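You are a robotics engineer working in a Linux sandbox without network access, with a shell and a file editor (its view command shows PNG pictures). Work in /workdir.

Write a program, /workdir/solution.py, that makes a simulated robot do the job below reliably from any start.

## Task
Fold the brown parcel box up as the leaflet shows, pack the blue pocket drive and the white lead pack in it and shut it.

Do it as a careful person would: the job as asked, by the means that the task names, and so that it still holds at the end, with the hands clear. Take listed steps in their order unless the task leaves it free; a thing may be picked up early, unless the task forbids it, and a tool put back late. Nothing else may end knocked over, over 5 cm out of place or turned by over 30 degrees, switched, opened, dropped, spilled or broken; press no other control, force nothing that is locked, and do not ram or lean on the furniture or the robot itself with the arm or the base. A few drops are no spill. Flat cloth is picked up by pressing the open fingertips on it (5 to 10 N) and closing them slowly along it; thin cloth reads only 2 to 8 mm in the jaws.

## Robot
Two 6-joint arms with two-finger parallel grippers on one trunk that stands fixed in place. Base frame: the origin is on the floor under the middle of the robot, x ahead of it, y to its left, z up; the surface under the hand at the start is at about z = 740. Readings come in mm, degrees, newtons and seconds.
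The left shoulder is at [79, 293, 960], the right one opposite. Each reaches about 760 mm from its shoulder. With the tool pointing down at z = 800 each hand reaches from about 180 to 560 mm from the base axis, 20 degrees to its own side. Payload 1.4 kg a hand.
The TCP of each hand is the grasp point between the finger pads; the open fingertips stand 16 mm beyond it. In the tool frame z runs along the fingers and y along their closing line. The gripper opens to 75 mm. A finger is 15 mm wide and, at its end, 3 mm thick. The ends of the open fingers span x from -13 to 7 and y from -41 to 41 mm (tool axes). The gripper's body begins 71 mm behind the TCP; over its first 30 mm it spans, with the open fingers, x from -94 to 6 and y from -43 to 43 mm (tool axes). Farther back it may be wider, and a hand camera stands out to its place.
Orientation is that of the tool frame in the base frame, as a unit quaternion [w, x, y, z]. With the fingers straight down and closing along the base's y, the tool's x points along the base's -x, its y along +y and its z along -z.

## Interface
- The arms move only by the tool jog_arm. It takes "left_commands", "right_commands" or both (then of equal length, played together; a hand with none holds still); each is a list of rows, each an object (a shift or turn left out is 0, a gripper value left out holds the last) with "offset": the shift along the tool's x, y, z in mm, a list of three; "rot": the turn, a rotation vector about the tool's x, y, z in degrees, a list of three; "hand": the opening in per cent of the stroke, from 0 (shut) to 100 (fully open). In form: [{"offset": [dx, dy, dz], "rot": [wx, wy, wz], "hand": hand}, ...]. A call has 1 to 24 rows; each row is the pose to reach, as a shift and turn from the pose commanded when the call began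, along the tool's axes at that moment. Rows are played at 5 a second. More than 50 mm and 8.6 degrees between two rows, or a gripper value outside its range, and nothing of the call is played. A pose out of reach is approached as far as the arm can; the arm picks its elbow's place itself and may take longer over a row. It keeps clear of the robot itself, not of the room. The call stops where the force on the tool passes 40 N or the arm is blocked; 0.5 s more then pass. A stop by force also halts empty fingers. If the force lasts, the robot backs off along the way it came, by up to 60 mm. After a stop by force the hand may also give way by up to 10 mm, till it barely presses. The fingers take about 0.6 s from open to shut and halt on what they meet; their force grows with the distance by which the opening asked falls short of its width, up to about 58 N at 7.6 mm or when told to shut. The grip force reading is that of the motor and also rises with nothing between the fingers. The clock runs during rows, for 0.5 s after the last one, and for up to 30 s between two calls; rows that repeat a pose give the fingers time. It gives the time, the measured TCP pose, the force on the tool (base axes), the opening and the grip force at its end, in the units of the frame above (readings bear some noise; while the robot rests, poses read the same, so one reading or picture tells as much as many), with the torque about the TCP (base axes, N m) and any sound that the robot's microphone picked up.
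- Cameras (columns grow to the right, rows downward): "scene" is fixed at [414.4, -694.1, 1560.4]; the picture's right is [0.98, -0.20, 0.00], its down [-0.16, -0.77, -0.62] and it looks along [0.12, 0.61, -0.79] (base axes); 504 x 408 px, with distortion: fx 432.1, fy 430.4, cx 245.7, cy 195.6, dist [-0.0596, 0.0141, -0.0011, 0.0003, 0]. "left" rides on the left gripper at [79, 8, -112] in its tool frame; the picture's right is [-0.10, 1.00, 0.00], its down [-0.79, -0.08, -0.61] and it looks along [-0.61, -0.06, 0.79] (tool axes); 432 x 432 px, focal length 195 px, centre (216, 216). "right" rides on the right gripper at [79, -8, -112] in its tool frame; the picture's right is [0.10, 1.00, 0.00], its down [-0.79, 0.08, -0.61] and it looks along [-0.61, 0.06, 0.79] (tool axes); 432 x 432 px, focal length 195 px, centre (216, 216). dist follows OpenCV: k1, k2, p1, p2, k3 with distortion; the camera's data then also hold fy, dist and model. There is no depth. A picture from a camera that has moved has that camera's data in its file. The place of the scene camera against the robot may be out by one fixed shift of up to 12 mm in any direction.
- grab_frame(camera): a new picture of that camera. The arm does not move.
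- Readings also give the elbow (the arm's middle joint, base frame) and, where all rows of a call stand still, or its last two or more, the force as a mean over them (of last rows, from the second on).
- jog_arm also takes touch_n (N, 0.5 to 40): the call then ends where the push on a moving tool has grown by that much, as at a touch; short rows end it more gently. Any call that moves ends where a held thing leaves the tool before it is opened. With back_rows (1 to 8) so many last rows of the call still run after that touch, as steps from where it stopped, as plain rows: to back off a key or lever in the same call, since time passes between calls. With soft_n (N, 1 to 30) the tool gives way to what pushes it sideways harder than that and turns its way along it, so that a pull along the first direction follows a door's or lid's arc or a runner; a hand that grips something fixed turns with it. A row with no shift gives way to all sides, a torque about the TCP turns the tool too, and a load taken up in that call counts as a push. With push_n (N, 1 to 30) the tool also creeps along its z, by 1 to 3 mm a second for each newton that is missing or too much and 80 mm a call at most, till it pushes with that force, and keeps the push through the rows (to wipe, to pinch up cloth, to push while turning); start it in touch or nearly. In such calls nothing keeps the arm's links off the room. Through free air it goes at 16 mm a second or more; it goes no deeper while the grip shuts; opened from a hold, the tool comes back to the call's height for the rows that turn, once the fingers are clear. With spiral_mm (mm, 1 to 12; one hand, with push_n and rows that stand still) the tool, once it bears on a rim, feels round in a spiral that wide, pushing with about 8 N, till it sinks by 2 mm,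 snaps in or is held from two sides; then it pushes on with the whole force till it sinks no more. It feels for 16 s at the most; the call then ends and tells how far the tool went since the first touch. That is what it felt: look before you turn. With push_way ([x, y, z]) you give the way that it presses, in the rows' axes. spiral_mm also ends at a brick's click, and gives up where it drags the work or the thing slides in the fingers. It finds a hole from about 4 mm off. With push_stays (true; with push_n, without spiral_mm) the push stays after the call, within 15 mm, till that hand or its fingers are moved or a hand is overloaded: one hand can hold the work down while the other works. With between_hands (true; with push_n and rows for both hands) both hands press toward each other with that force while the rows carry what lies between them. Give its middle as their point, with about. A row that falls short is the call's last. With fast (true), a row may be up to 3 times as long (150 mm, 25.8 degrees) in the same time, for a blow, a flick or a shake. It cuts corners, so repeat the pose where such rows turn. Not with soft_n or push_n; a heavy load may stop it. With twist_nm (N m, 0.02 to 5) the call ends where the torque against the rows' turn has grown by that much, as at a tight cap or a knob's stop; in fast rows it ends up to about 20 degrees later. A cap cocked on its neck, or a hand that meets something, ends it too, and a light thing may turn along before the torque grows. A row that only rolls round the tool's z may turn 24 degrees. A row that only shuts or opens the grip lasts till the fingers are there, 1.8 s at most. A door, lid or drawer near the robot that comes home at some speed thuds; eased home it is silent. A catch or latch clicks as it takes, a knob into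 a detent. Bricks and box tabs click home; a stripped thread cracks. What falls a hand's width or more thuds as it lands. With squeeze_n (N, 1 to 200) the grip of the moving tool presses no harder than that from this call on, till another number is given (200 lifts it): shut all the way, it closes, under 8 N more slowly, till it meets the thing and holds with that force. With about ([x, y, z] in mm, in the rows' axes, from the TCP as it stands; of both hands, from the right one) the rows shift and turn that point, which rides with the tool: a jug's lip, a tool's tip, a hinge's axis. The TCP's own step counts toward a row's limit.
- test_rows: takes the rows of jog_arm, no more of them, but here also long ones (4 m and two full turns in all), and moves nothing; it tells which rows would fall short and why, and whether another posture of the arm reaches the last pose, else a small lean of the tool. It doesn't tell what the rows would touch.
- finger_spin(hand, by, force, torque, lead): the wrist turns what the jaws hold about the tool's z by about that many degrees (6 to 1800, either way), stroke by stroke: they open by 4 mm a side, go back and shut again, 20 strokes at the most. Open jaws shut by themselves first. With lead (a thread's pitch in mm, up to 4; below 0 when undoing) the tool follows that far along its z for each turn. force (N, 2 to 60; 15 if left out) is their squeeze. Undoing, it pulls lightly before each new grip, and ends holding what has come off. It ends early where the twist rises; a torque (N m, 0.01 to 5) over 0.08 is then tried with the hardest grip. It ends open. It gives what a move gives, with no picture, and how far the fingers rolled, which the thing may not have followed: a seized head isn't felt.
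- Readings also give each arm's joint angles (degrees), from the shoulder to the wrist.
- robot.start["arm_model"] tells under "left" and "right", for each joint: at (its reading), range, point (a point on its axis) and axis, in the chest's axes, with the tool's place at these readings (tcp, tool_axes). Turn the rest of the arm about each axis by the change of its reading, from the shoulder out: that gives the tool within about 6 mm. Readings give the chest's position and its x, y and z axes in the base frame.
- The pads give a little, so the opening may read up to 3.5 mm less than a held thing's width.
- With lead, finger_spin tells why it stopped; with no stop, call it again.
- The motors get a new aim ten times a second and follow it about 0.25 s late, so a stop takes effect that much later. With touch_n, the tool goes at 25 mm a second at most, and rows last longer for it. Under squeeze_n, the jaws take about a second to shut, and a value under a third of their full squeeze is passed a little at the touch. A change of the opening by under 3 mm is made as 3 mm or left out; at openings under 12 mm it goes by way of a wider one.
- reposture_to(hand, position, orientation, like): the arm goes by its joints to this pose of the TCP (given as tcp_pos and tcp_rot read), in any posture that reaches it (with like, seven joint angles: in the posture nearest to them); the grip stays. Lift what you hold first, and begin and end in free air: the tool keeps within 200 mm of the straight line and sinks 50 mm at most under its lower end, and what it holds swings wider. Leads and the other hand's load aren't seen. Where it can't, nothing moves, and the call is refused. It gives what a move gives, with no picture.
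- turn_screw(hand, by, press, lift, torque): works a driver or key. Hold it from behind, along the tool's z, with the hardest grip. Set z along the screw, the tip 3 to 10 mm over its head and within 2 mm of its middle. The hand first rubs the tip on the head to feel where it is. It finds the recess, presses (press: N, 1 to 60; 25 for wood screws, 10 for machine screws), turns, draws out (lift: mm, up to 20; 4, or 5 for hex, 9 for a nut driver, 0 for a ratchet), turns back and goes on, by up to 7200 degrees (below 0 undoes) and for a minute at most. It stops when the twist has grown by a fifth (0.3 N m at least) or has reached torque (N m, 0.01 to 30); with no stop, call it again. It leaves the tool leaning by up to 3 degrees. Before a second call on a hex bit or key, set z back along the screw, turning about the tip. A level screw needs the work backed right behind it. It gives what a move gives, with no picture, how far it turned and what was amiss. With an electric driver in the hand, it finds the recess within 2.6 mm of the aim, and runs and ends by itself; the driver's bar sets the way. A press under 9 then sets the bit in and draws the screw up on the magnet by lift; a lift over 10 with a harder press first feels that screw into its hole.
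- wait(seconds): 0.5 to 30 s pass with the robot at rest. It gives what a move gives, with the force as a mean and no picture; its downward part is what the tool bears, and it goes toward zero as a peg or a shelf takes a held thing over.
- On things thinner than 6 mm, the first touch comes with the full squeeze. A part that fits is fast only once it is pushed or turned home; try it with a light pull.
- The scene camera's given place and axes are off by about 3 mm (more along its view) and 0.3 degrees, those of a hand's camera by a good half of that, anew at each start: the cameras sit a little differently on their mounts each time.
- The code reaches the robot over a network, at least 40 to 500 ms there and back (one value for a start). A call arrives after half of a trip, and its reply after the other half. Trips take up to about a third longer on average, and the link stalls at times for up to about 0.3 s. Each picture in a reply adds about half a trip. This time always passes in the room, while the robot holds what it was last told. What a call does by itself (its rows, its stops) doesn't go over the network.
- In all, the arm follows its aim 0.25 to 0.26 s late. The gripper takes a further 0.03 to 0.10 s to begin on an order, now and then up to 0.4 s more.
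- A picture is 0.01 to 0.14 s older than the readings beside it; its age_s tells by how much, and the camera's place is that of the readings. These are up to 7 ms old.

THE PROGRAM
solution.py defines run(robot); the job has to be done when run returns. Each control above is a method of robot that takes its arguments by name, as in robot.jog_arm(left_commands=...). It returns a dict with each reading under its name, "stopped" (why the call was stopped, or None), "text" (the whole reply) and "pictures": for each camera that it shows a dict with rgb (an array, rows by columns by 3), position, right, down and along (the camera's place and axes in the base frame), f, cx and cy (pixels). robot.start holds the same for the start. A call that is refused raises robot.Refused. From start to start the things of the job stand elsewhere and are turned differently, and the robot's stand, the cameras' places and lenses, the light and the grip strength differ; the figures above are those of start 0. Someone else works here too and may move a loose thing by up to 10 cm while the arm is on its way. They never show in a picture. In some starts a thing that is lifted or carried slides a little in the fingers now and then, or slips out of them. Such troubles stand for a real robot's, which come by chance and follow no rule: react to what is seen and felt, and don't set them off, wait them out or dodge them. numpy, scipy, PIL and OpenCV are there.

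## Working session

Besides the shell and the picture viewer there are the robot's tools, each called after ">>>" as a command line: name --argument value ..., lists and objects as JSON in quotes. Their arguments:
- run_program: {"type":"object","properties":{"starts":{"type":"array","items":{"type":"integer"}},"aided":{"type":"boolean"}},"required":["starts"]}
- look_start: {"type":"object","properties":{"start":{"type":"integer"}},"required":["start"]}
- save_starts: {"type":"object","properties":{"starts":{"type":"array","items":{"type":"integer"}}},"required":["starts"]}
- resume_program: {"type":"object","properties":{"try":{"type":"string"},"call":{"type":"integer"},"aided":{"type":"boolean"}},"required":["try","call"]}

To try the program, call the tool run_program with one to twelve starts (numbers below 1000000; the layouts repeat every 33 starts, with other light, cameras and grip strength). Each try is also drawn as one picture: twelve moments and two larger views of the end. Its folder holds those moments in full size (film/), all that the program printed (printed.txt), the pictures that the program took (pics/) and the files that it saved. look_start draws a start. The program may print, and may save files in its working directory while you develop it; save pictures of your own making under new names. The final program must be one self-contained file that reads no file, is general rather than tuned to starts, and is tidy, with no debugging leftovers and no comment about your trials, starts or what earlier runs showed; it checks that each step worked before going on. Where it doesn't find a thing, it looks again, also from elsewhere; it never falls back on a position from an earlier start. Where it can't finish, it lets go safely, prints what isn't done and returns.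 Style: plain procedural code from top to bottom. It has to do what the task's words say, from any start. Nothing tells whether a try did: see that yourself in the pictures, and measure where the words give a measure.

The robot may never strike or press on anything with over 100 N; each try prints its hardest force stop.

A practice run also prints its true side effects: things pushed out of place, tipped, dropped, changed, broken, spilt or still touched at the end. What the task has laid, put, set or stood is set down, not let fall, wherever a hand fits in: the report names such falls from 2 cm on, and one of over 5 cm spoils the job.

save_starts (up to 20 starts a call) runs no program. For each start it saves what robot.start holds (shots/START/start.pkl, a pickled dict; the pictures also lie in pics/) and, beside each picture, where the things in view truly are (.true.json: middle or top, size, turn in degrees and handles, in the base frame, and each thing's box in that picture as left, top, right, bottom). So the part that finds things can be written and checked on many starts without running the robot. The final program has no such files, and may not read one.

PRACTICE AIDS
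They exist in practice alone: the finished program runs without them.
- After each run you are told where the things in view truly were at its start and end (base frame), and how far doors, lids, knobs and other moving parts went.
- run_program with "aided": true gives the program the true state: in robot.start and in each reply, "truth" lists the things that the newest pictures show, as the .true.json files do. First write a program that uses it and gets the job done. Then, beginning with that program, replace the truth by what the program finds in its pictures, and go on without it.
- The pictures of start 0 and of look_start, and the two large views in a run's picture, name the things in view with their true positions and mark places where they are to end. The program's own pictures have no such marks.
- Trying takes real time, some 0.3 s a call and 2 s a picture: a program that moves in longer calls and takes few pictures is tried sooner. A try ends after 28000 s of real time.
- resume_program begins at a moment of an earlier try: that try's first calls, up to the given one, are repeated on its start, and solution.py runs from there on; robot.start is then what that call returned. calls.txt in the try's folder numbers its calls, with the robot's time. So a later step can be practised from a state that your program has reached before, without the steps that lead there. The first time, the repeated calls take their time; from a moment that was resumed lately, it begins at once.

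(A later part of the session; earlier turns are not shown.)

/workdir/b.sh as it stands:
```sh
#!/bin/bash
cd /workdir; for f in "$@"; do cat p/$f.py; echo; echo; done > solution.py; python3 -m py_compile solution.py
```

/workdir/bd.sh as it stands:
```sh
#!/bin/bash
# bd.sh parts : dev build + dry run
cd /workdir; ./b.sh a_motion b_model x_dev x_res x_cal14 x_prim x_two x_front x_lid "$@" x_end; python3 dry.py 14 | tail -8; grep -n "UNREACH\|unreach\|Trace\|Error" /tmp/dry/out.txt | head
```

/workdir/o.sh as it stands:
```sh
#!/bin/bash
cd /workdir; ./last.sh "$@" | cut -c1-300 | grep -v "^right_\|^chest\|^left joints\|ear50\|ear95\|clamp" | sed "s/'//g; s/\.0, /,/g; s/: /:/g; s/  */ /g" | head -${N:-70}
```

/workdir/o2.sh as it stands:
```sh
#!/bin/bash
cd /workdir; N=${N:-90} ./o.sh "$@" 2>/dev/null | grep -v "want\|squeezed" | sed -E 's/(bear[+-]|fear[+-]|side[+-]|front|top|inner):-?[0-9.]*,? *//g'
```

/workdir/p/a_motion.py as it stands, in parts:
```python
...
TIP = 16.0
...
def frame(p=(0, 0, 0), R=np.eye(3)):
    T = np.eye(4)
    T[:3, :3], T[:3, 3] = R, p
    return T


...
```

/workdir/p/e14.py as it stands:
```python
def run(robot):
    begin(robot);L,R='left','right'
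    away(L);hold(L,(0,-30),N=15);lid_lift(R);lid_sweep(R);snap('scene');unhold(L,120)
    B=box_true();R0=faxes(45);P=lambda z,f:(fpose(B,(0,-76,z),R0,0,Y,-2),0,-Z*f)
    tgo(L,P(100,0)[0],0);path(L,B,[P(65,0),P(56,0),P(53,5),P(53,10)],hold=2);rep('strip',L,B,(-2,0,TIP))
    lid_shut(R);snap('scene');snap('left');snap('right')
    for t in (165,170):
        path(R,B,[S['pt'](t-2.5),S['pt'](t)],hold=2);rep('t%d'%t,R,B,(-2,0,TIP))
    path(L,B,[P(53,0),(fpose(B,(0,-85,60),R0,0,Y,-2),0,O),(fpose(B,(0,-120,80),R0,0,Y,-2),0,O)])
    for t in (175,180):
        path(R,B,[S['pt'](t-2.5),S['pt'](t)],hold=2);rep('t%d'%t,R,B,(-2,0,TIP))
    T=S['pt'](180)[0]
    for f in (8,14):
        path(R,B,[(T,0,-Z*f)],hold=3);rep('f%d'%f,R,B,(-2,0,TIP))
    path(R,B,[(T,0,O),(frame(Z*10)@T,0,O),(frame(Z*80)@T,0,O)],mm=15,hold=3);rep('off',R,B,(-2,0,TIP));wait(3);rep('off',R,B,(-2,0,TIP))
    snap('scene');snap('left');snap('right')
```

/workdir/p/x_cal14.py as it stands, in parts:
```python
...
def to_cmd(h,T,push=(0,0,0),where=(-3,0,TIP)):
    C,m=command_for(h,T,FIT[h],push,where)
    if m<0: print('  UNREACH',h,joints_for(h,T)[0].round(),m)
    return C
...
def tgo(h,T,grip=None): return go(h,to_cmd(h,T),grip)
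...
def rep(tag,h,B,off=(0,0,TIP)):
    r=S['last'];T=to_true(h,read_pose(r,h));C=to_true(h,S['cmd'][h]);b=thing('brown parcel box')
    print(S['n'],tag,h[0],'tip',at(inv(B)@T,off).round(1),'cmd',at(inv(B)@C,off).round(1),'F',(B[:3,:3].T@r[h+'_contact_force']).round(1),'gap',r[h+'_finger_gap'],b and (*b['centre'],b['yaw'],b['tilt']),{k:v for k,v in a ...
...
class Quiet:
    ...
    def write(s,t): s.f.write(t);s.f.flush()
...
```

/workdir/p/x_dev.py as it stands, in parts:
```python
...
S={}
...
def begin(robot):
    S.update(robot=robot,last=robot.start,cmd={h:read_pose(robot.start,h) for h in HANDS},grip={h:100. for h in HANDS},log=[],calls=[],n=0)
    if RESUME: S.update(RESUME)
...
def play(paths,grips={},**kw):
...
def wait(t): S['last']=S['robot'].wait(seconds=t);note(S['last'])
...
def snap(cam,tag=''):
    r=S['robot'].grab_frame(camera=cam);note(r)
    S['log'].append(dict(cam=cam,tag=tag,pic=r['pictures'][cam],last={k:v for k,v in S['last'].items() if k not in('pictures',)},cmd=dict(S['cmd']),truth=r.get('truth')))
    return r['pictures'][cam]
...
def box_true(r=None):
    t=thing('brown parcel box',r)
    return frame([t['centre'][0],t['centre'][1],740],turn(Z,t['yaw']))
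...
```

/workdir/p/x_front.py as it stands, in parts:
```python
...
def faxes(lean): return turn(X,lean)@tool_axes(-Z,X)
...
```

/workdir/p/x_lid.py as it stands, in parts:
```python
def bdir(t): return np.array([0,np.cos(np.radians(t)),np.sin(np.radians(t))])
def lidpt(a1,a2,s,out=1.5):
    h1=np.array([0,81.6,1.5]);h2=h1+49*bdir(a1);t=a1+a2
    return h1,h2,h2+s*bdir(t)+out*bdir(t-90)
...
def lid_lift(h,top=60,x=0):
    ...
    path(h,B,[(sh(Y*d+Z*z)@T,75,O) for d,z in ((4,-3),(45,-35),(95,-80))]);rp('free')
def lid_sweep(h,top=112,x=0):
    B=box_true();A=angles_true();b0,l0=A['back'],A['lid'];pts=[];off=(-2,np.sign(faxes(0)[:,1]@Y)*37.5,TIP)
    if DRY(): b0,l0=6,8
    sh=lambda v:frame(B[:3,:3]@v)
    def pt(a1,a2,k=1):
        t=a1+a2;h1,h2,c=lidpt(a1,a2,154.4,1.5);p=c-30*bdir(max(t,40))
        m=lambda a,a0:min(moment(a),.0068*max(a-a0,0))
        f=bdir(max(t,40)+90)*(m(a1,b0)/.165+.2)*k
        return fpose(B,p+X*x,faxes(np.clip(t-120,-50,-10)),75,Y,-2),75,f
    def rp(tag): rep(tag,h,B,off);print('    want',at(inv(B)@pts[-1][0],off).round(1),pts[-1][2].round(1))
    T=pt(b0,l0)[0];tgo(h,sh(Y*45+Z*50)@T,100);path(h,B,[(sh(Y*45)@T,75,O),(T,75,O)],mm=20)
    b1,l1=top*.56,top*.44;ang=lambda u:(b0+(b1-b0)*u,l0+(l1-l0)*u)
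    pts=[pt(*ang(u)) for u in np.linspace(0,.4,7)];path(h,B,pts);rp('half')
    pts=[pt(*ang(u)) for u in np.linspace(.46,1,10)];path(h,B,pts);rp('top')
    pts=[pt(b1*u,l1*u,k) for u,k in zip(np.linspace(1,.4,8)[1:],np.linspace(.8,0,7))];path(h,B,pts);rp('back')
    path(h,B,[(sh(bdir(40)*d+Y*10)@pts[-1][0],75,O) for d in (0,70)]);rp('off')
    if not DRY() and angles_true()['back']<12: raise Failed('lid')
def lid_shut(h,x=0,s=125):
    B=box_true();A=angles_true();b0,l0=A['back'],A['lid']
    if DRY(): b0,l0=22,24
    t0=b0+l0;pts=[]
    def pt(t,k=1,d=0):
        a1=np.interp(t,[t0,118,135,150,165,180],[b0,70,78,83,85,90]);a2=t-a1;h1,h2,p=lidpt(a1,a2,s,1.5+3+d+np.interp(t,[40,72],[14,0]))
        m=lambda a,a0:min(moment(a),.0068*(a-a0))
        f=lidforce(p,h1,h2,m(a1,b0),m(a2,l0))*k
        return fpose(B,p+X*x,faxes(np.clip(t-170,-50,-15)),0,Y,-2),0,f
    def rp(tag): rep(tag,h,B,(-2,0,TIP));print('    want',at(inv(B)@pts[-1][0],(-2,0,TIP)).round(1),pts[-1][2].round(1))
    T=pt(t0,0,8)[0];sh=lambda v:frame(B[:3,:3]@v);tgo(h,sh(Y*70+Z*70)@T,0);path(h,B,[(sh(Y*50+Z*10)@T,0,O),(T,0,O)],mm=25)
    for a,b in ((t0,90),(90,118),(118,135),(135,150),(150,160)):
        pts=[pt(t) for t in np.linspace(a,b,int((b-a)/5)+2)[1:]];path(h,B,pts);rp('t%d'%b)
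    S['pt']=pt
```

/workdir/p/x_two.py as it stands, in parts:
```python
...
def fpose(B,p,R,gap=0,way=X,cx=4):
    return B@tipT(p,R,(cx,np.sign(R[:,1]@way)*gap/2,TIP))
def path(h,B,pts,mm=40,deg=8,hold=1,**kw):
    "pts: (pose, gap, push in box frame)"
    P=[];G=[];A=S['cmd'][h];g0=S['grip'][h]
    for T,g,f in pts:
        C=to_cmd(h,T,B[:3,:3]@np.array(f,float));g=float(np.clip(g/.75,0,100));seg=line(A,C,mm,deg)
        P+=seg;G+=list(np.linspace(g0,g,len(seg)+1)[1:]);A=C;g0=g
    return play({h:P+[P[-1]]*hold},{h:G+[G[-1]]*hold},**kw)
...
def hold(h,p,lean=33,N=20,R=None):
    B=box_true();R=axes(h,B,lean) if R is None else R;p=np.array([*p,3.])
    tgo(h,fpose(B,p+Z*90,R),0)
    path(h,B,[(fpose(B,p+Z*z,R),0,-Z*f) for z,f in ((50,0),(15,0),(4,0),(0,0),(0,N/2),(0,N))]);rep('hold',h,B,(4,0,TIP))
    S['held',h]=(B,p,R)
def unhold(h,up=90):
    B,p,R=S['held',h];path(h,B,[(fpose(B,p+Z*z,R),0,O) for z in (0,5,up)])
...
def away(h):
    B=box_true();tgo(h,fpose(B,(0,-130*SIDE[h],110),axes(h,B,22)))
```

```bash
cd /workdir && ./o2.sh 4 0.7 8
```

```text
runs/042_start14
256 hold l tip [ 1.8 -32.8 0. ] cmd [ 16.6 -55.7 -16.8] F [-0.8 0.1 19.8] gap 0.0 (377,-63,741,173,0) {wing-:91.1, flap:91.5, wing+:89.5}
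258 down r tip [ 0.5 296.7 0. ] cmd [ -0.9 296.7 -1.2] F [-2.4 -0.2 3. ] gap 74.5 (377,-63,741,173,0) {flap:91.5, wing+:89.5, wing-:91.1, }
259 edge r tip [ 1.2 283.3 -0.2] cmd [ 0.7 267.6 -0.4] F [-3.4 4.2 5.4] gap 75.1 (377,-63,741,173,0) {flap:91.5, wing+:89.5, wing-:91.1, }
260 lifted r tip [ 1.3 199.2 158.3] cmd [ -0.4 192.5 160.4] F [ 0. 2.1 -1. ] gap 74.9 (378,-63,741,173,0) {flap:91.5, lid:34,wing+:89.5, wing-:91.1, back:27.1}
261 free r tip [ -0. 296.4 80.6] cmd [ 0.6 297. 79.9] F [0.3 0.1 0.1] gap 74.7 (378,-63,741,173,0) {flap:91.8, lid:8.1, wing+:89.5, wing-:91.1, back:4.8}
264 half r tip [ 0.4 201.8 121.6] cmd [ 0.7 199.3 124.3] F [-0.3 1.1 -2.1] gap 74.7 (378,-63,741,173,0) {flap:91.8, lid:27.1, wing+:89.5, wing-:91.1, back:26.0}
 !! 879.3 [right hand out of reach, approached as far as the arm can:row 10 (row 10:the arm would meet the other arm; short by 5.0 mm and 1.0 degrees)]
Traceback (most recent call last):
 File "solution.py", line 639, in run
 try:_run(robot)
 ~~~~^^^^^^^
 File "solution.py", line 621, in run
 away(L);hold(L,(0,-30),N=15);lid_lift(R);lid_sweep(R);snap(scene);unhold(L,120)
 ~~~~~~~~~^^^
 File "solution.py", line 599, in lid_sweep
 pts=[pt(*ang(u)) for u in np.linspace(.46,1,10)];path(h,B,pts);rp(top)
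 ~~~~^^^^^^^^^
 File "solution.py", line 466, in path
 return play({h:P+[P[-1]]*hold},{h:G+[G[-1]]*hold},**kw)
 File "solution.py", line 310, in play
 if not S.get(lenient):raise Failed(short)
 ^^^^^^^^^^^^^^^^^^^^^
<run_path>.Failed:short
```

```bash
cd /workdir && python3 - <<'E'
s=open('p/x_lid.py').read()
s=s.replace("def lid_sweep(h,top=112","def lid_sweep(h,top=100").replace("faxes(np.clip(t-120,-50,-10)),75","faxes(np.clip(t-125,-50,-10)),75")
open('p/x_lid.py','w').write(s)
s=open('p/e14.py').read()
s=s.replace("(fpose(B,(0,-76,z),R0,0,Y,-2),0,-Z*f)","(fpose(B,(0,-77,z),R0,0,Y,-2),0,-Z*f+Y*f*.3)")
open('p/e14.py','w').write(s)
E
./bd.sh e14
```

```text
 0
dry: calls 41 time 70
```

>>> resume_program --try "038_start14" --call 359 --aided true

```text
start 14: the program ran to its end; ended at 916 s after 33 calls; force stops 1, the hardest at 42 N; side effects: carton lid is still touched; picture: runs/043_start14/film.png
truly, at the start (base frame, mm): brown parcel box middle [457.0, -95.0, 741.0], turned -170.0 degrees; blue pocket drive middle [451.0, 251.0, 748.0], turned 68.0 degrees; brown parcel box inside top [458.0, -97.0, 743.0], turned -170.0 degrees; white lead pack middle [299.0, 215.0, 750.0], turned -19.0 degrees; brown parcel box right side middle [350.0, -114.0, 741.0], turned to 0.0 degrees (shut 90.0, open 0.0); brown parcel box right front ear middle [332.0, -8.0, 741.0], turned to -0.0 degrees (shut 90.0, open 0.0); brown parcel box front wall middle [439.0, 9.0, 741.0], turned to -0.0 degrees (shut 90.0, open 0.0); brown parcel box right back ear middle [368.0, -218.0, 741.0], turned to 0.0 degrees (shut 90.0, open 0.0); brown parcel box wall top middle [435.0, 37.0, 741.0], turned to -0.0 degrees (shut 90.0, open 0.0); brown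 parcel box inner wall middle [430.0, 64.0, 741.0], turned to 0.0 degrees (shut 90.0, open 0.0); brown parcel box back wall middle [475.0, -200.0, 741.0], turned to -0.0 degrees (shut 90.0, open 0.0); brown parcel box left side middle [565.0, -77.0, 741.0], turned to 0.0 degrees (shut 90.0, open 0.0); brown parcel box left front ear middle [546.0, 29.0, 741.0], turned to -0.0 degrees (shut 90.0, open 0.0); brown parcel box right lid wing middle [396.0, -320.0, 741.0], turned to 0.0 degrees (shut 90.0, open 0.0); brown parcel box left back ear middle [582.0, -181.0, 741.0], turned to 0.0 degrees (shut 90.0, open 0.0); brown parcel box lid middle [493.0, -300.0, 741.0], turned to 0.0 degrees (shut 90.0, open 0.0)
truly, at the end (base frame, mm): brown parcel box middle [378.0, -63.0, 741.0], turned 173.0 degrees; blue pocket drive middle [451.0, 251.0, 748.0], turned 68.0 degrees; brown parcel box inside top [378.0, -65.0, 743.0], turned 173.0 degrees; white lead pack middle [299.0, 215.0, 750.0], turned -19.0 degrees; brown parcel box lid middle [377.0, -70.0, 810.0], turned to 74.7 degrees (shut 90.0, open 0.0); brown parcel box lid flap middle [387.0, 6.0, 810.0], turned to 94.6 degrees (shut 90.0, open 0.0); brown parcel box wall top middle [388.0, 14.0, 790.0], turned to 95.0 degrees (shut 90.0, open 0.0); brown parcel box front wall middle [388.0, 18.0, 766.0], turned to 89.4 degrees (shut 90.0, open 0.0); brown parcel box right lid wing middle [299.0, -52.0, 793.0], turned to 89.5 degrees (shut 90.0, open 0.0); brown parcel box right front ear middle [333.0, 21.0, 766.0], turned to 89.6 degrees (shut 90.0, open 0.0); brown parcel box right side middle [294.0, -53.0, 766.0], turned to 89.7 degrees (shut 90.0, open 0.0); brown parcel box left side middle [461.0, -74.0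, 766.0], turned to 89.7 degrees (shut 90.0, open 0.0); brown parcel box back wall middle [367.0, -144.0, 766.0], turned to 90.5 degrees (shut 90.0, open 0.0); brown parcel box right back ear middle [312.0, -134.0, 766.0], turned to 90.0 degrees (shut 90.0, open 0.0); leaflet middle [724.0, -62.0, 873.0], turned -82.0 degrees; ring binder middle [731.0, 275.0, 899.0], turned -90.0 degrees
truly, parts that move: brown parcel box right side turns from 90 (shut) to 0 (open) degrees: 0 at the start, 0 to 89.7 on the way, 89.7 at the end; brown parcel box right front ear turns from 90 (shut) to 0 (open) degrees: -0 at the start, -0 to 90.5 on the way, 89.6 at the end; brown parcel box front wall turns from 90 (shut) to 0 (open) degrees: -0 at the start, -0 to 90.3 on the way, 89.4 at the end; brown parcel box right back ear turns from 90 (shut) to 0 (open) degrees: 0 at the start, 0 to 90.1 on the way, 90 at the end; brown parcel box wall top turns from 90 (shut) to 0 (open) degrees: -0 at the start, -0 to 95 on the way, 95 at the end; brown parcel box inner wall turns from 90 (shut) to 0 (open) degrees: 0 at the start, 0 to 86 on the way, 86 at the end; brown parcel box back wall turns from 90 (shut) to 0 (open) degrees: -0 at the start, -0 to 90.6 on the way, 90.5 at the end; brown parcel box left side turns from 90 (shut) to 0 (open) degrees: 0 at the start, 0 to 89.7 on the way, 89.7 at the end
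```

```bash
cd /workdir && ./o2.sh 4 0.7 8
```

```text
runs/043_start14
256 hold l tip [ 1.8 -32.8 0. ] cmd [ 16.6 -55.7 -16.8] F [-0.8 0.1 19.8] gap 0.0 (377,-63,741,173,0) {wing-:91.1, flap:91.5, wing+:89.5}
258 down r tip [ 0.5 296.7 0. ] cmd [ -0.9 296.7 -1.2] F [-2.4 -0.2 3. ] gap 74.5 (377,-63,741,173,0) {flap:91.5, wing+:89.5, wing-:91.1, }
259 edge r tip [ 1.2 283.3 -0.2] cmd [ 0.7 267.6 -0.4] F [-3.4 4.2 5.4] gap 75.1 (377,-63,741,173,0) {flap:91.5, wing+:89.5, wing-:91.1, }
260 lifted r tip [ 1.3 199.2 158.3] cmd [ -0.4 192.5 160.4] F [ 0. 2.1 -1. ] gap 74.9 (378,-63,741,173,0) {flap:91.5, lid:34,wing+:89.5, wing-:91.1, back:27.1}
261 free r tip [ 0.1 296.1 80.8] cmd [ 0.6 297. 79.9] F [0.1 0.2 0.4] gap 74.7 (378,-63,741,173,0) {flap:92,lid:7.8, wing+:89.5, wing-:91.1, back:4.5}
264 half r tip [ 0.7 211. 112. ] cmd [ 0.7 209. 114.8] F [-1.9 1.9 -1.4] gap 74.7 (378,-63,741,173,0) {flap:91.9, lid:24.8, wing+:89.5, wing-:91.1, back:23.1}
265 top r tip [ 0.3 87.7 166.3] cmd [ -0.8 85. 165.8] F [0.9 1.3 1.3] gap 74.7 (378,-63,741,173,0) {flap:91.9, lid:35.1, wing+:89.5, wing-:91.1, back:63.3, }
266 back r tip [ 0.7 222.1 97.9] cmd [ 0.1 223.2 99. ] F [ 1.3 -1.6 1.5] gap 74.7 (378,-63,741,173,0) {flap:91.9, lid:14.8, wing+:89.5, wing-:91.1, back:24.9}
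267 off r tip [ 0.1 286.9 144.3] cmd [ 0.1 286.8 144. ] F [ 0.9 -0.7 0.1] gap 74.7 (378,-63,741,173,0) {flap:91.9, back:23.5, lid:14.3, wing+:89.5, wing-:91.1}
271 strip l tip [ 1.7 -76.7 49.9] cmd [ -0.2 -86.9 35.1] F [-1. -1.1 10.6] gap 0.0 (378,-64,741,173,0) {flap:91.9, lid:14.1, wing+:89.5, wing-:91.1, back:23.1}
274 t90 r tip [ 1. 114.7 166.8] cmd [ 0.6 113.1 168.2] F [-2.6 1.3 -0.5] gap 0.0 (378,-64,742,173,0) {flap:91.9, lid:28.5, wing+:89.5, wing-:91.1, back:59.2, }
275 t118 r tip [ 0.4 42.2 162.6] cmd [ 0.1 42. 161.6] F [3. 1.4 0.6] gap 0.0 (378,-64,741,173,0) {flap:91.9, lid:30.7, wing+:89.5, wing-:91.1, back:82.5, }
276 t135 r tip [ -0.1 4.1 141.4] cmd [ -0.6 4.4 141.8] F [2.4 1.3 1.6] gap 0.0 (378,-64,741,173,0) {flap:91.9, lid:40.7, wing+:89.5, wing-:91.1, back:90.5, }
277 t150 r tip [ 0.1 -18.3 116.5] cmd [ -1. -20.5 116.2] F [2.5 2.2 0.1] gap 0.0 (378,-64,741,173,0) {flap:91.9, lid:56.6, wing+:89.5, wing-:91.1, back:90.5, }
278 t160 r tip [ 0.1 -29. 97.2] cmd [ -0.9 -30. 95.9] F [2.7 2.4 0.8] gap 0.0 (378,-64,741,173,0) {flap:91.9, lid:67,wing+:89.5, wing-:91.1, back:90.5, }
282 t165 r tip [ 0.6 -32.7 87.3] cmd [ -0.6 -33.1 85.2] F [2.8 3.8 3.2] gap 0.0 (378,-64,741,173,0) {flap:91.9, lid:71.9, wing+:89.5, back:90.5, }
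283 t170 r tip [ 0.9 -34.2 80.4] cmd [ -0.4 -36.5 74.4] F [ 1.3 4.9 12.6] gap 0.0 (378,-64,741,173,0) {flap:95.7, lid:74.6, wing+:89.5, back:90.5, }
285 t175 r tip [ 2.1 -35.2 77.5] cmd [ -0.2 -38.9 63.4] F [-2.1 9.3 27.8] gap 0.0 (378,-64,741,173,0) {lid:74.6, flap:94.7, wing+:89.5, back:90.6, }
 !! 915.4 ow 4 (right hand):the force on the tool passed its limit at 42 N (the readings are from after the stop); the commanded pose is now the measured one]
Traceback (most recent call last):
 File "solution.py", line 639, in run
 try:_run(robot)
 ~~~~^^^^^^^
 File "solution.py", line 629, in run
 path(R,B,[S[pt](t-2.5),S[pt](t)],hold=2);rep(t%d%t,R,B,(-2,0,TIP))
 ~~~~^^^^^^^^^^^^^^^^^^^^^^^^^^^^^^^^^^^^^^^^
 File "solution.py", line 466, in path
 return play({h:P+[P[-1]]*hold},{h:G+[G[-1]]*hold},**kw)
 File "solution.py", line 310, in play
 if not S.get(lenient):raise Failed(short)
 ^^^^^^^^^^^^^^^^^^^^^
<run_path>.Failed:short
```

```bash
cd /workdir && python3 - <<'E'
s=open('p/x_lid.py').read()
s=s.replace("np.interp(t,[t0,118,135,150,165,180],[b0,70,78,83,85,90])","np.interp(t,[t0,90,118,128],[b0,60,84,90])")
open('p/x_lid.py','w').write(s)
s=open('p/e14.py').read()
s=s.replace("(0,-77,z)","(0,-67,z)").replace("P(53,5),P(53,10)","P(51,5),P(51,10)").replace("[P(53,0),(fpose(B,(0,-85,60)","[P(52,0),(fpose(B,(0,-80,60)")
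s=s.replace("for t in (165,170):","for t in (165,169):").replace("for t in (175,180):","for t in (173,177,180):")
open('p/e14.py','w').write(s)
E
./bd.sh e14
```

```text
 0
dry: calls 42 time 71
```

>>> resume_program --try "038_start14" --call 359 --aided true

```text
start 14: the program ran to its end; ended at 928 s after 41 calls; force stops 0; side effects: carton lid is still touched; picture: runs/044_start14/film.png
truly, at the start (base frame, mm): brown parcel box middle [457.0, -95.0, 741.0], turned -170.0 degrees; blue pocket drive middle [451.0, 251.0, 748.0], turned 68.0 degrees; brown parcel box inside top [458.0, -97.0, 743.0], turned -170.0 degrees; white lead pack middle [299.0, 215.0, 750.0], turned -19.0 degrees; brown parcel box right side middle [350.0, -114.0, 741.0], turned to 0.0 degrees (shut 90.0, open 0.0); brown parcel box right front ear middle [332.0, -8.0, 741.0], turned to -0.0 degrees (shut 90.0, open 0.0); brown parcel box front wall middle [439.0, 9.0, 741.0], turned to -0.0 degrees (shut 90.0, open 0.0); brown parcel box right back ear middle [368.0, -218.0, 741.0], turned to 0.0 degrees (shut 90.0, open 0.0); brown parcel box wall top middle [435.0, 37.0, 741.0], turned to -0.0 degrees (shut 90.0, open 0.0); brown parcel box inner wall middle [430.0, 64.0, 741.0], turned to 0.0 degrees (shut 90.0, open 0.0); brown parcel box back wall middle [475.0, -200.0, 741.0], turned to -0.0 degrees (shut 90.0, open 0.0); brown parcel box left side middle [565.0, -77.0, 741.0], turned to 0.0 degrees (shut 90.0, open 0.0); brown parcel box left front ear middle [546.0, 29.0, 741.0], turned to -0.0 degrees (shut 90.0, open 0.0); brown parcel box right lid wing middle [396.0, -320.0, 741.0], turned to 0.0 degrees (shut 90.0, open 0.0); brown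 parcel box left back ear middle [582.0, -181.0, 741.0], turned to 0.0 degrees (shut 90.0, open 0.0); brown parcel box lid middle [493.0, -300.0, 741.0], turned to 0.0 degrees (shut 90.0, open 0.0)
truly, at the end (base frame, mm): brown parcel box middle [378.0, -52.0, 741.0], turned 172.0 degrees; blue pocket drive middle [451.0, 251.0, 748.0], turned 68.0 degrees; brown parcel box inside top [377.0, -54.0, 743.0], turned 172.0 degrees; white lead pack middle [299.0, 215.0, 750.0], turned -19.0 degrees; brown parcel box lid flap middle [386.0, 7.0, 878.0], turned to 26.1 degrees (shut 90.0, open 0.0); brown parcel box wall top middle [389.0, 26.0, 790.0], turned to 94.8 degrees (shut 90.0, open 0.0); brown parcel box front wall middle [389.0, 29.0, 766.0], turned to 89.5 degrees (shut 90.0, open 0.0); brown parcel box lid middle [374.0, -76.0, 833.0], turned to 63.6 degrees (shut 90.0, open 0.0); brown parcel box right front ear middle [334.0, 33.0, 766.0], turned to 89.6 degrees (shut 90.0, open 0.0); brown parcel box right lid wing middle [297.0, -52.0, 819.0], turned to 89.4 degrees (shut 90.0, open 0.0); brown parcel box left lid wing middle [455.0, -74.0, 819.0], turned to 90.8 degrees (shut 90.0, open 0.0); brown parcel box right side middle [294.0, -40.0, 766.0], turned to 89.8 degrees (shut 90.0, open 0.0); brown parcel box left side middle [461.0, -64.0, 766.0], turned to 89.8 degrees (shut 90.0, open 0.0); brown parcel box back wall middle [366.0, -136.0, 766.0], turned to 82.7 degrees (shut 90.0, open 0.0); brown parcel box right back ear middle [311.0, -122.0, 766.0], turned to 89.1 degrees (shut 90.0, open 0.0); brown parcel box left back ear middle [423.0, -138.0, 766.0], turned to 89.1 degrees (shut 90.0, open 0.0)
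truly, parts that move: brown parcel box right side turns from 90 (shut) to 0 (open) degrees: 0 at the start, 0 to 89.8 on the way, 89.8 at the end; brown parcel box right front ear turns from 90 (shut) to 0 (open) degrees: -0 at the start, -0 to 89.6 on the way, 89.6 at the end; brown parcel box front wall turns from 90 (shut) to 0 (open) degrees: -0 at the start, -0 to 90.5 on the way, 89.5 at the end; brown parcel box right back ear turns from 90 (shut) to 0 (open) degrees: 0 at the start, 0 to 90 on the way, 89.1 at the end; brown parcel box wall top turns from 90 (shut) to 0 (open) degrees: -0 at the start, -0 to 94.8 on the way, 94.8 at the end; brown parcel box inner wall turns from 90 (shut) to 0 (open) degrees: 0 at the start, 0 to 85.9 on the way, 85.9 at the end; brown parcel box back wall turns from 90 (shut) to 0 (open) degrees: -0 at the start, -0 to 90.5 on the way, 82.7 at the end; brown parcel box left side turns from 90 (shut) to 0 (open) degrees: 0 at the start, 0 to 89.8 on the way, 89.8 at the end
```

```bash
cd /workdir && ./o2.sh 3 0.9 6 | tail -18
```

```text
265 top r tip [ 0.3 87.5 166.4] cmd [ -0.8 85. 165.8] F [ 3.4 2. -0.6] gap 74.7 (378,-63,741,173,0) {flap:91.8, lid:35.6, wing+:89.5, wing-:91.1, back:63,}
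266 back r tip [ 0.9 222. 98.5] cmd [ 0.1 223.2 99. ] F [ 0.3 -0.8 1.2] gap 74.7 (378,-63,741,173,0) {flap:91.8, lid:15.1, wing+:89.5, wing-:91.1, back:24.8}
267 off r tip [ -0.2 286.9 143.5] cmd [ 0.1 286.8 144. ] F [ 0.1 0. -0.3] gap 74.7 (378,-63,741,173,0) {flap:91.8, back:23.4, lid:14.4, wing+:89.5, wing-:91.1}
271 strip l tip [ 1.1 -68. 45.8] cmd [ 0. -77. 32.9] F [ 0.4 -0.7 9.6] gap 0.0 (378,-64,741,173,0) {flap:91.8, lid:14.3, wing+:89.5, wing-:91.1, back:23.1}
274 t90 r tip [ 1.8 107.4 174.8] cmd [ 1.3 105.7 176.5] F [-3.5 1.4 -0.3] gap 0.0 (378,-64,743,173,1) {flap:91.8, lid:29.4, wing+:89.5, wing-:91.1, back:60.2, }
275 t118 r tip [ 1.3 25.2 174.6] cmd [ 0.8 24.7 173.5] F [1.8 1.2 0.9] gap 0.0 (378,-64,742,173,0) {flap:91.8, lid:31.3, wing+:89.5, wing-:91.1, back:85.3, }
276 t135 r tip [ -0.7 -12.4 148.8] cmd [ -1.2 -11.2 148.1] F [2.6 0.6 1. ] gap 0.0 (378,-64,741,173,0) {flap:91.8, lid:44,wing+:89.5, wing-:91.1, back:90.5, }
277 t150 r tip [ -1.1 -30.4 120. ] cmd [ -1.6 -29.5 118.2] F [2.6 1.6 0.3] gap 0.0 (378,-64,741,173,0) {flap:91.8, lid:58.2, wing-:91.1, wing+:89.5, back:90.5, }
278 t160 r tip [ -0.9 -38.2 99.2] cmd [ -1.3 -37.1 97.1] F [ 0. -0.1 2.1] gap 0.0 (378,-64,741,173,0) {flap:91.8, lid:67.7, wing-:91.1, wing+:89.5, back:90.5, }
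282 t165 r tip [ 0.2 -39.2 93.6] cmd [ -1. -39.3 86.1] F [ 0.6 6.3 12.7] gap 0.0 (378,-64,741,173,0) {flap:91.2, lid:69.4, wing+:89.5, back:90.5, }
283 t169 r tip [ 0.7 -39.5 91.1] cmd [ -0.8 -40.4 77.2] F [-2.2 8.7 27.2] gap 0.0 (378,-64,741,173,0) {flap:91.1, lid:69.5, wing+:89.5, back:90.5, }
285 t173 r tip [ -1.2 -44.4 70.7] cmd [ -0.5 -40.9 68.2] F [1.4 1.5 2.6] gap 0.0 (377,-55,741,172,0) {lid:82.8, flap:63.4, wing+:89.5, back:88,}
286 t177 r tip [ -1.3 -45.8 62.7] cmd [ -0.3 -40.8 59.1] F [-0.2 -0. 4.8] gap 0.0 (377,-55,741,172,0) {lid:85.4, flap:49.1, wing+:89.5, back:89,}
287 t180 r tip [ -1.2 -47.3 58. ] cmd [ -0. -40.4 52.3] F [1. 2. 5.6] gap 0.0 (377,-55,741,172,0) {lid:86.3, flap:35,wing+:89.5, back:90.3, }
288 f8 r tip [ -2. -44.4 54.3] cmd [ -0.3 -33.6 46.3] F [-1.2 -1.1 7.2] gap 0.0 (377,-55,741,172,0) {lid:89.7, flap:14.7, wing+:89.5, back:88.4, }
289 f14 r tip [ -2.1 -42.1 51. ] cmd [ -0.6 -26.2 40.2] F [-1.8 -2. 11.3] gap 0.0 (377,-55,741,172,0) {lid:92,flap:-5.9, wing+:89.5, back:87.3, }
290 off r tip [ 0.9 -43.5 132.5] cmd [ 0.1 -43.3 134.9] F [-1. -0.4 -1.6] gap 0.0 (378,-52,741,172,0) {flap:26.1, lid:63.7, wing+:89.4, back:82.8, }
291 off r tip [ 0.9 -43.5 132.6] cmd [ 0.1 -43.3 134.9] F [-1.1 -0.2 -1.7] gap 0.0 (378,-52,741,172,0) {flap:26.1, lid:63.6, wing+:89.4, back:82.8, }
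```

```bash
cd /workdir && python3 - <<'E'
s=open('p/x_lid.py').read()
s=s.replace("def lid_shut(h,x=0,s=125)","def lid_shut(h,x=0,s=112)").replace("faxes(np.clip(t-170,-50,-15))","faxes(np.clip(t-170,-50,-28))").replace("(150,160)):","(150,156)):").replace("[t0,90,118,128],[b0,60,84,90]","[t0,90,116,124],[b0,60,85,90.5]")
s+='''def both(B,pts,hold=1,**kw):
    P={h:[to_cmd(h,T,B[:3,:3]@np.array(f,float)) for T,g,f in p] for h,p in pts.items()}
    return play({h:P[h]+[P[h][-1]]*hold for h in P},{h:[g/.75 for T,g,f in p] for h,p in pts.items()},**kw)
'''
open('p/x_lid.py','w').write(s)
E
cat > p/e14.py <<'E'
def run(robot):
    begin(robot);L,R='left','right'
    away(L);hold(L,(0,-30),N=15);lid_lift(R);lid_sweep(R);snap('scene');unhold(L,120)
    B=box_true();R0=faxes(48);P=lambda z,f,y=-77:(fpose(B,(0,y,z),R0,0,Y,-2),0,-Z*f+Y*f*.3)
    tgo(L,P(100,0)[0],0);path(L,B,[P(65,0),P(56,0),P(52,5),P(52,10)],hold=2);rep('strip',L,B,(-2,0,TIP))
    lid_shut(R);B=box_true()
    def tuck(t,a,d=0):
        p=lidpt(90.5,t-90.5,152.9,0)[2]+24*bdir(t+a)+(3.5+d)*bdir(t+a-90)
        return fpose(B,p,R0,0,Y,-2),0,Y*max(a-92,0)*.2
    path(L,B,[P(52,0),P(60,0,-82),tuck(156,92,10),tuck(156,92,2),tuck(156,100),tuck(156,108)],hold=2);rep('tuck',L,B,(-2,0,TIP))
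    snap('scene');snap('left');snap('right')
    T=np.linspace(158,168.5,6);both(B,{L:[tuck(t,108) for t in T],R:[S['pt'](t) for t in T]},hold=2);rep('tucked',L,B,(-2,0,TIP));rep('tucked',R,B,(-2,0,TIP))
    path(L,B,[P(60,0,-80),P(80,0,-120)])
    for t in (173,177,180):
        path(R,B,[S['pt'](t-2),S['pt'](t)],hold=2);rep('t%d'%t,R,B,(-2,0,TIP))
    T=S['pt'](180)[0]
    for f in (8,14):
        path(R,B,[(T,0,-Z*f)],hold=3);rep('f%d'%f,R,B,(-2,0,TIP))
    path(R,B,[(T,0,O),(frame(Z*10)@T,0,O),(frame(Z*80)@T,0,O)],mm=15,hold=3);rep('off',R,B,(-2,0,TIP));wait(3);rep('off',R,B,(-2,0,TIP))
    snap('scene');snap('left');snap('right')
E
./bd.sh e14
```

```text
 0
dry: calls 42 time 72
```

>>> resume_program --try "038_start14" --call 359 --aided true

```text
start 14: the program ran to its end; ended at 930 s after 41 calls; force stops 0; side effects: carton lid is still touched; picture: runs/045_start14/film.png
truly, at the start (base frame, mm): brown parcel box middle [457.0, -95.0, 741.0], turned -170.0 degrees; blue pocket drive middle [451.0, 251.0, 748.0], turned 68.0 degrees; brown parcel box inside top [458.0, -97.0, 743.0], turned -170.0 degrees; white lead pack middle [299.0, 215.0, 750.0], turned -19.0 degrees; brown parcel box right side middle [350.0, -114.0, 741.0], turned to 0.0 degrees (shut 90.0, open 0.0); brown parcel box right front ear middle [332.0, -8.0, 741.0], turned to -0.0 degrees (shut 90.0, open 0.0); brown parcel box front wall middle [439.0, 9.0, 741.0], turned to -0.0 degrees (shut 90.0, open 0.0); brown parcel box right back ear middle [368.0, -218.0, 741.0], turned to 0.0 degrees (shut 90.0, open 0.0); brown parcel box wall top middle [435.0, 37.0, 741.0], turned to -0.0 degrees (shut 90.0, open 0.0); brown parcel box inner wall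 middle [430.0, 64.0, 741.0], turned to 0.0 degrees (shut 90.0, open 0.0); brown parcel box back wall middle [475.0, -200.0, 741.0], turned to -0.0 degrees (shut 90.0, open 0.0); brown parcel box left side middle [565.0, -77.0, 741.0], turned to 0.0 degrees (shut 90.0, open 0.0); brown parcel box left front ear middle [546.0, 29.0, 741.0], turned to -0.0 degrees (shut 90.0, open 0.0); brown parcel box right lid wing middle [396.0, -320.0, 741.0], turned to 0.0 degrees (shut 90.0, open 0.0); brown parcel box left back ear middle [582.0, -181.0, 741.0], turned to 0.0 degrees (shut 90.0, open 0.0); brown parcel box lid middle [493.0, -300.0, 741.0], turned to 0.0 degrees (shut 90.0, open 0.0)
truly, at the end (base frame, mm): brown parcel box middle [376.0, -69.0, 741.0], turned 173.0 degrees; blue pocket drive middle [451.0, 251.0, 748.0], turned 68.0 degrees; brown parcel box inside top [376.0, -71.0, 743.0], turned 173.0 degrees; white lead pack middle [299.0, 215.0, 750.0], turned -19.0 degrees; brown parcel box lid flap middle [383.0, -19.0, 858.0], turned to 91.8 degrees (shut 90.0, open 0.0); brown parcel box wall top middle [386.0, 9.0, 790.0], turned to 93.1 degrees (shut 90.0, open 0.0); brown parcel box lid middle [374.0, -93.0, 832.0], turned to 63.7 degrees (shut 90.0, open 0.0); brown parcel box front wall middle [386.0, 12.0, 766.0], turned to 89.4 degrees (shut 90.0, open 0.0); brown parcel box right front ear middle [332.0, 15.0, 766.0], turned to 89.6 degrees (shut 90.0, open 0.0); brown parcel box right lid wing middle [296.0, -70.0, 819.0], turned to 89.5 degrees (shut 90.0, open 0.0); brown parcel box left lid wing middle [454.0, -90.0, 819.0], turned to 91.0 degrees (shut 90.0, open 0.0); brown parcel box right side middle [293.0, -59.0, 766.0], turned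 to 89.7 degrees (shut 90.0, open 0.0); brown parcel box left side middle [460.0, -79.0, 766.0], turned to 89.7 degrees (shut 90.0, open 0.0); brown parcel box back wall middle [366.0, -153.0, 766.0], turned to 82.8 degrees (shut 90.0, open 0.0); brown parcel box right back ear middle [311.0, -140.0, 766.0], turned to 89.1 degrees (shut 90.0, open 0.0); brown parcel box left back ear middle [423.0, -154.0, 766.0], turned to 89.1 degrees (shut 90.0, open 0.0)
truly, parts that move: brown parcel box right side turns from 90 (shut) to 0 (open) degrees: 0 at the start, 0 to 89.7 on the way, 89.7 at the end; brown parcel box right front ear turns from 90 (shut) to 0 (open) degrees: -0 at the start, -0 to 89.6 on the way, 89.6 at the end; brown parcel box front wall turns from 90 (shut) to 0 (open) degrees: -0 at the start, -0 to 90.5 on the way, 89.4 at the end; brown parcel box right back ear turns from 90 (shut) to 0 (open) degrees: 0 at the start, 0 to 90 on the way, 89.1 at the end; brown parcel box wall top turns from 90 (shut) to 0 (open) degrees: -0 at the start, -0 to 93.3 on the way, 93.1 at the end; brown parcel box inner wall turns from 90 (shut) to 0 (open) degrees: 0 at the start, 0 to 86.1 on the way, 86.1 at the end; brown parcel box back wall turns from 90 (shut) to 0 (open) degrees: -0 at the start, -0 to 90.5 on the way, 82.8 at the end; brown parcel box left side turns from 90 (shut) to 0 (open) degrees: 0 at the start, 0 to 89.7 on the way, 89.7 at the end
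```

```bash
cd /workdir && ./o2.sh 3 0.9 6 | tail -18
```

```text
266 back r tip [ 0.7 222.2 98. ] cmd [ 0.1 223.2 99. ] F [-2.3 0.3 0.2] gap 74.7 (378,-63,741,173,0) {flap:91.8, lid:14.6, wing+:89.5, wing-:91.1, back:25.0}
267 off r tip [ -0.1 287. 144.1] cmd [ 0.1 286.8 144. ] F [ 0.9 -0.7 0.1] gap 74.7 (378,-63,741,173,0) {flap:91.8, back:23.6, lid:14,wing+:89.5, wing-:91.1}
271 strip l tip [ 1.8 -76.7 49.6] cmd [ -0.2 -87.1 32.8] F [-0.9 -1.5 11.8] gap 0.0 (378,-64,741,173,0) {flap:91.8, lid:13.9, wing+:89.5, wing-:91.1, back:23.3}
274 t90 r tip [ 2. 108.1 161. ] cmd [ 1.2 105.9 162.9] F [0.9 0.8 0. ] gap 0.0 (378,-64,741,173,0) {flap:91.8, lid:28.3, wing+:89.5, wing-:91.1, back:61.7, }
275 t118 r tip [ 0.9 27.9 164.8] cmd [ 1.1 27.2 164.9] F [1.1 1.6 0.8] gap 0.0 (378,-64,741,173,0) {flap:91.8, lid:29.8, wing+:89.5, wing-:91.1, back:87.2, }
276 t135 r tip [ -0.9 -4.2 139.4] cmd [ -1.2 -2.3 138.7] F [2.6 0.6 1.2] gap 0.0 (378,-64,741,173,0) {flap:91.8, lid:44.3, wing+:89.5, wing-:91.1, back:90.5, }
277 t150 r tip [ -0.6 -18.6 114. ] cmd [ -1.3 -17.3 111.6] F [1. 0.7 1.3] gap 0.0 (378,-64,741,173,0) {lid:57.6, flap:91.8, wing-:91.1, wing+:89.5, back:90.5, }
278 t156 r tip [ -0.7 -23.4 102.1] cmd [ -1. -21.3 100.1] F [-0.2 -0.1 2.5] gap 0.0 (378,-64,741,173,0) {flap:91.8, lid:63.8, wing-:91.1, wing+:89.5, back:90.5, }
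279 tuck l tip [ 0.1 -60.3 91.5] cmd [ 0.3 -59.3 93.8] F [ 2.1 -1.5 0.6] gap 0.0 (378,-65,741,173,0) {flap:109.1, lid:64.3, wing-:91.1, wing+:89.5, back:90.3, }
283 tucked l tip [ 0.3 -64.3 60. ] cmd [ 0.2 -64.2 61.3] F [ 0.4 -0.1 0.8] gap 0.0 (377,-69,741,173,0) {flap:106.7, lid:78.3, wing+:89.5, back:89.8, }
283 tucked r tip [ -0.3 -27.2 76.4] cmd [ -0.3 -26.2 74.9] F [1.5 0.5 2. ] gap 0.0 (377,-69,741,173,0) {flap:106.7, lid:78.3, wing+:89.5, back:89.8, }
285 t173 r tip [ 0.1 -28.1 67.5] cmd [ -0. -26.8 65.5] F [-0.3 0.6 2.3] gap 0.0 (377,-69,741,173,0) {lid:82.8, flap:94.7, wing+:89.5, back:89.6, }
286 t177 r tip [ 0.3 -28.7 59.3] cmd [ 0.2 -26.8 57.2] F [1.6 1.5 1.4] gap 0.0 (377,-69,741,173,0) {lid:87.1, flap:92.3, wing+:89.5, back:89.5, }
287 t180 r tip [ -0.5 -27.9 53.1] cmd [ 0.4 -26.5 50.9] F [-0.9 0.1 2.3] gap 0.0 (377,-69,741,173,0) {lid:90.2, flap:91.8, wing+:89.5, back:89.5, }
288 f8 r tip [ 0. -20.4 47.3] cmd [ 1.3 -17.5 43.1] F [-2. -1.1 2.6] gap 0.0 (376,-74,741,173,0) {lid:94,flap:91.7, wing+:89.5, back:88.5, }
289 f14 r tip [ 0.8 -19.6 45.1] cmd [ 2.4 -7.1 34.9] F [-2.6 -0.7 12. ] gap 0.0 (376,-74,741,173,0) {lid:93.8, flap:91.9, wing+:89.5, back:88.7, }
290 off r tip [ 1. -29.4 133.6] cmd [ 0.1 -30.7 134.9] F [-0.4 0.2 -1.5] gap 0.0 (376,-69,741,173,0) {flap:91.8, lid:63.7, wing+:89.5, back:82.8, }
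291 off r tip [ 0.9 -29.5 133.8] cmd [ 0.1 -30.7 134.9] F [-0.6 -0.3 -1.1] gap 0.0 (376,-69,741,173,0) {flap:91.8, lid:63.7, wing+:89.5, back:82.8, }
```

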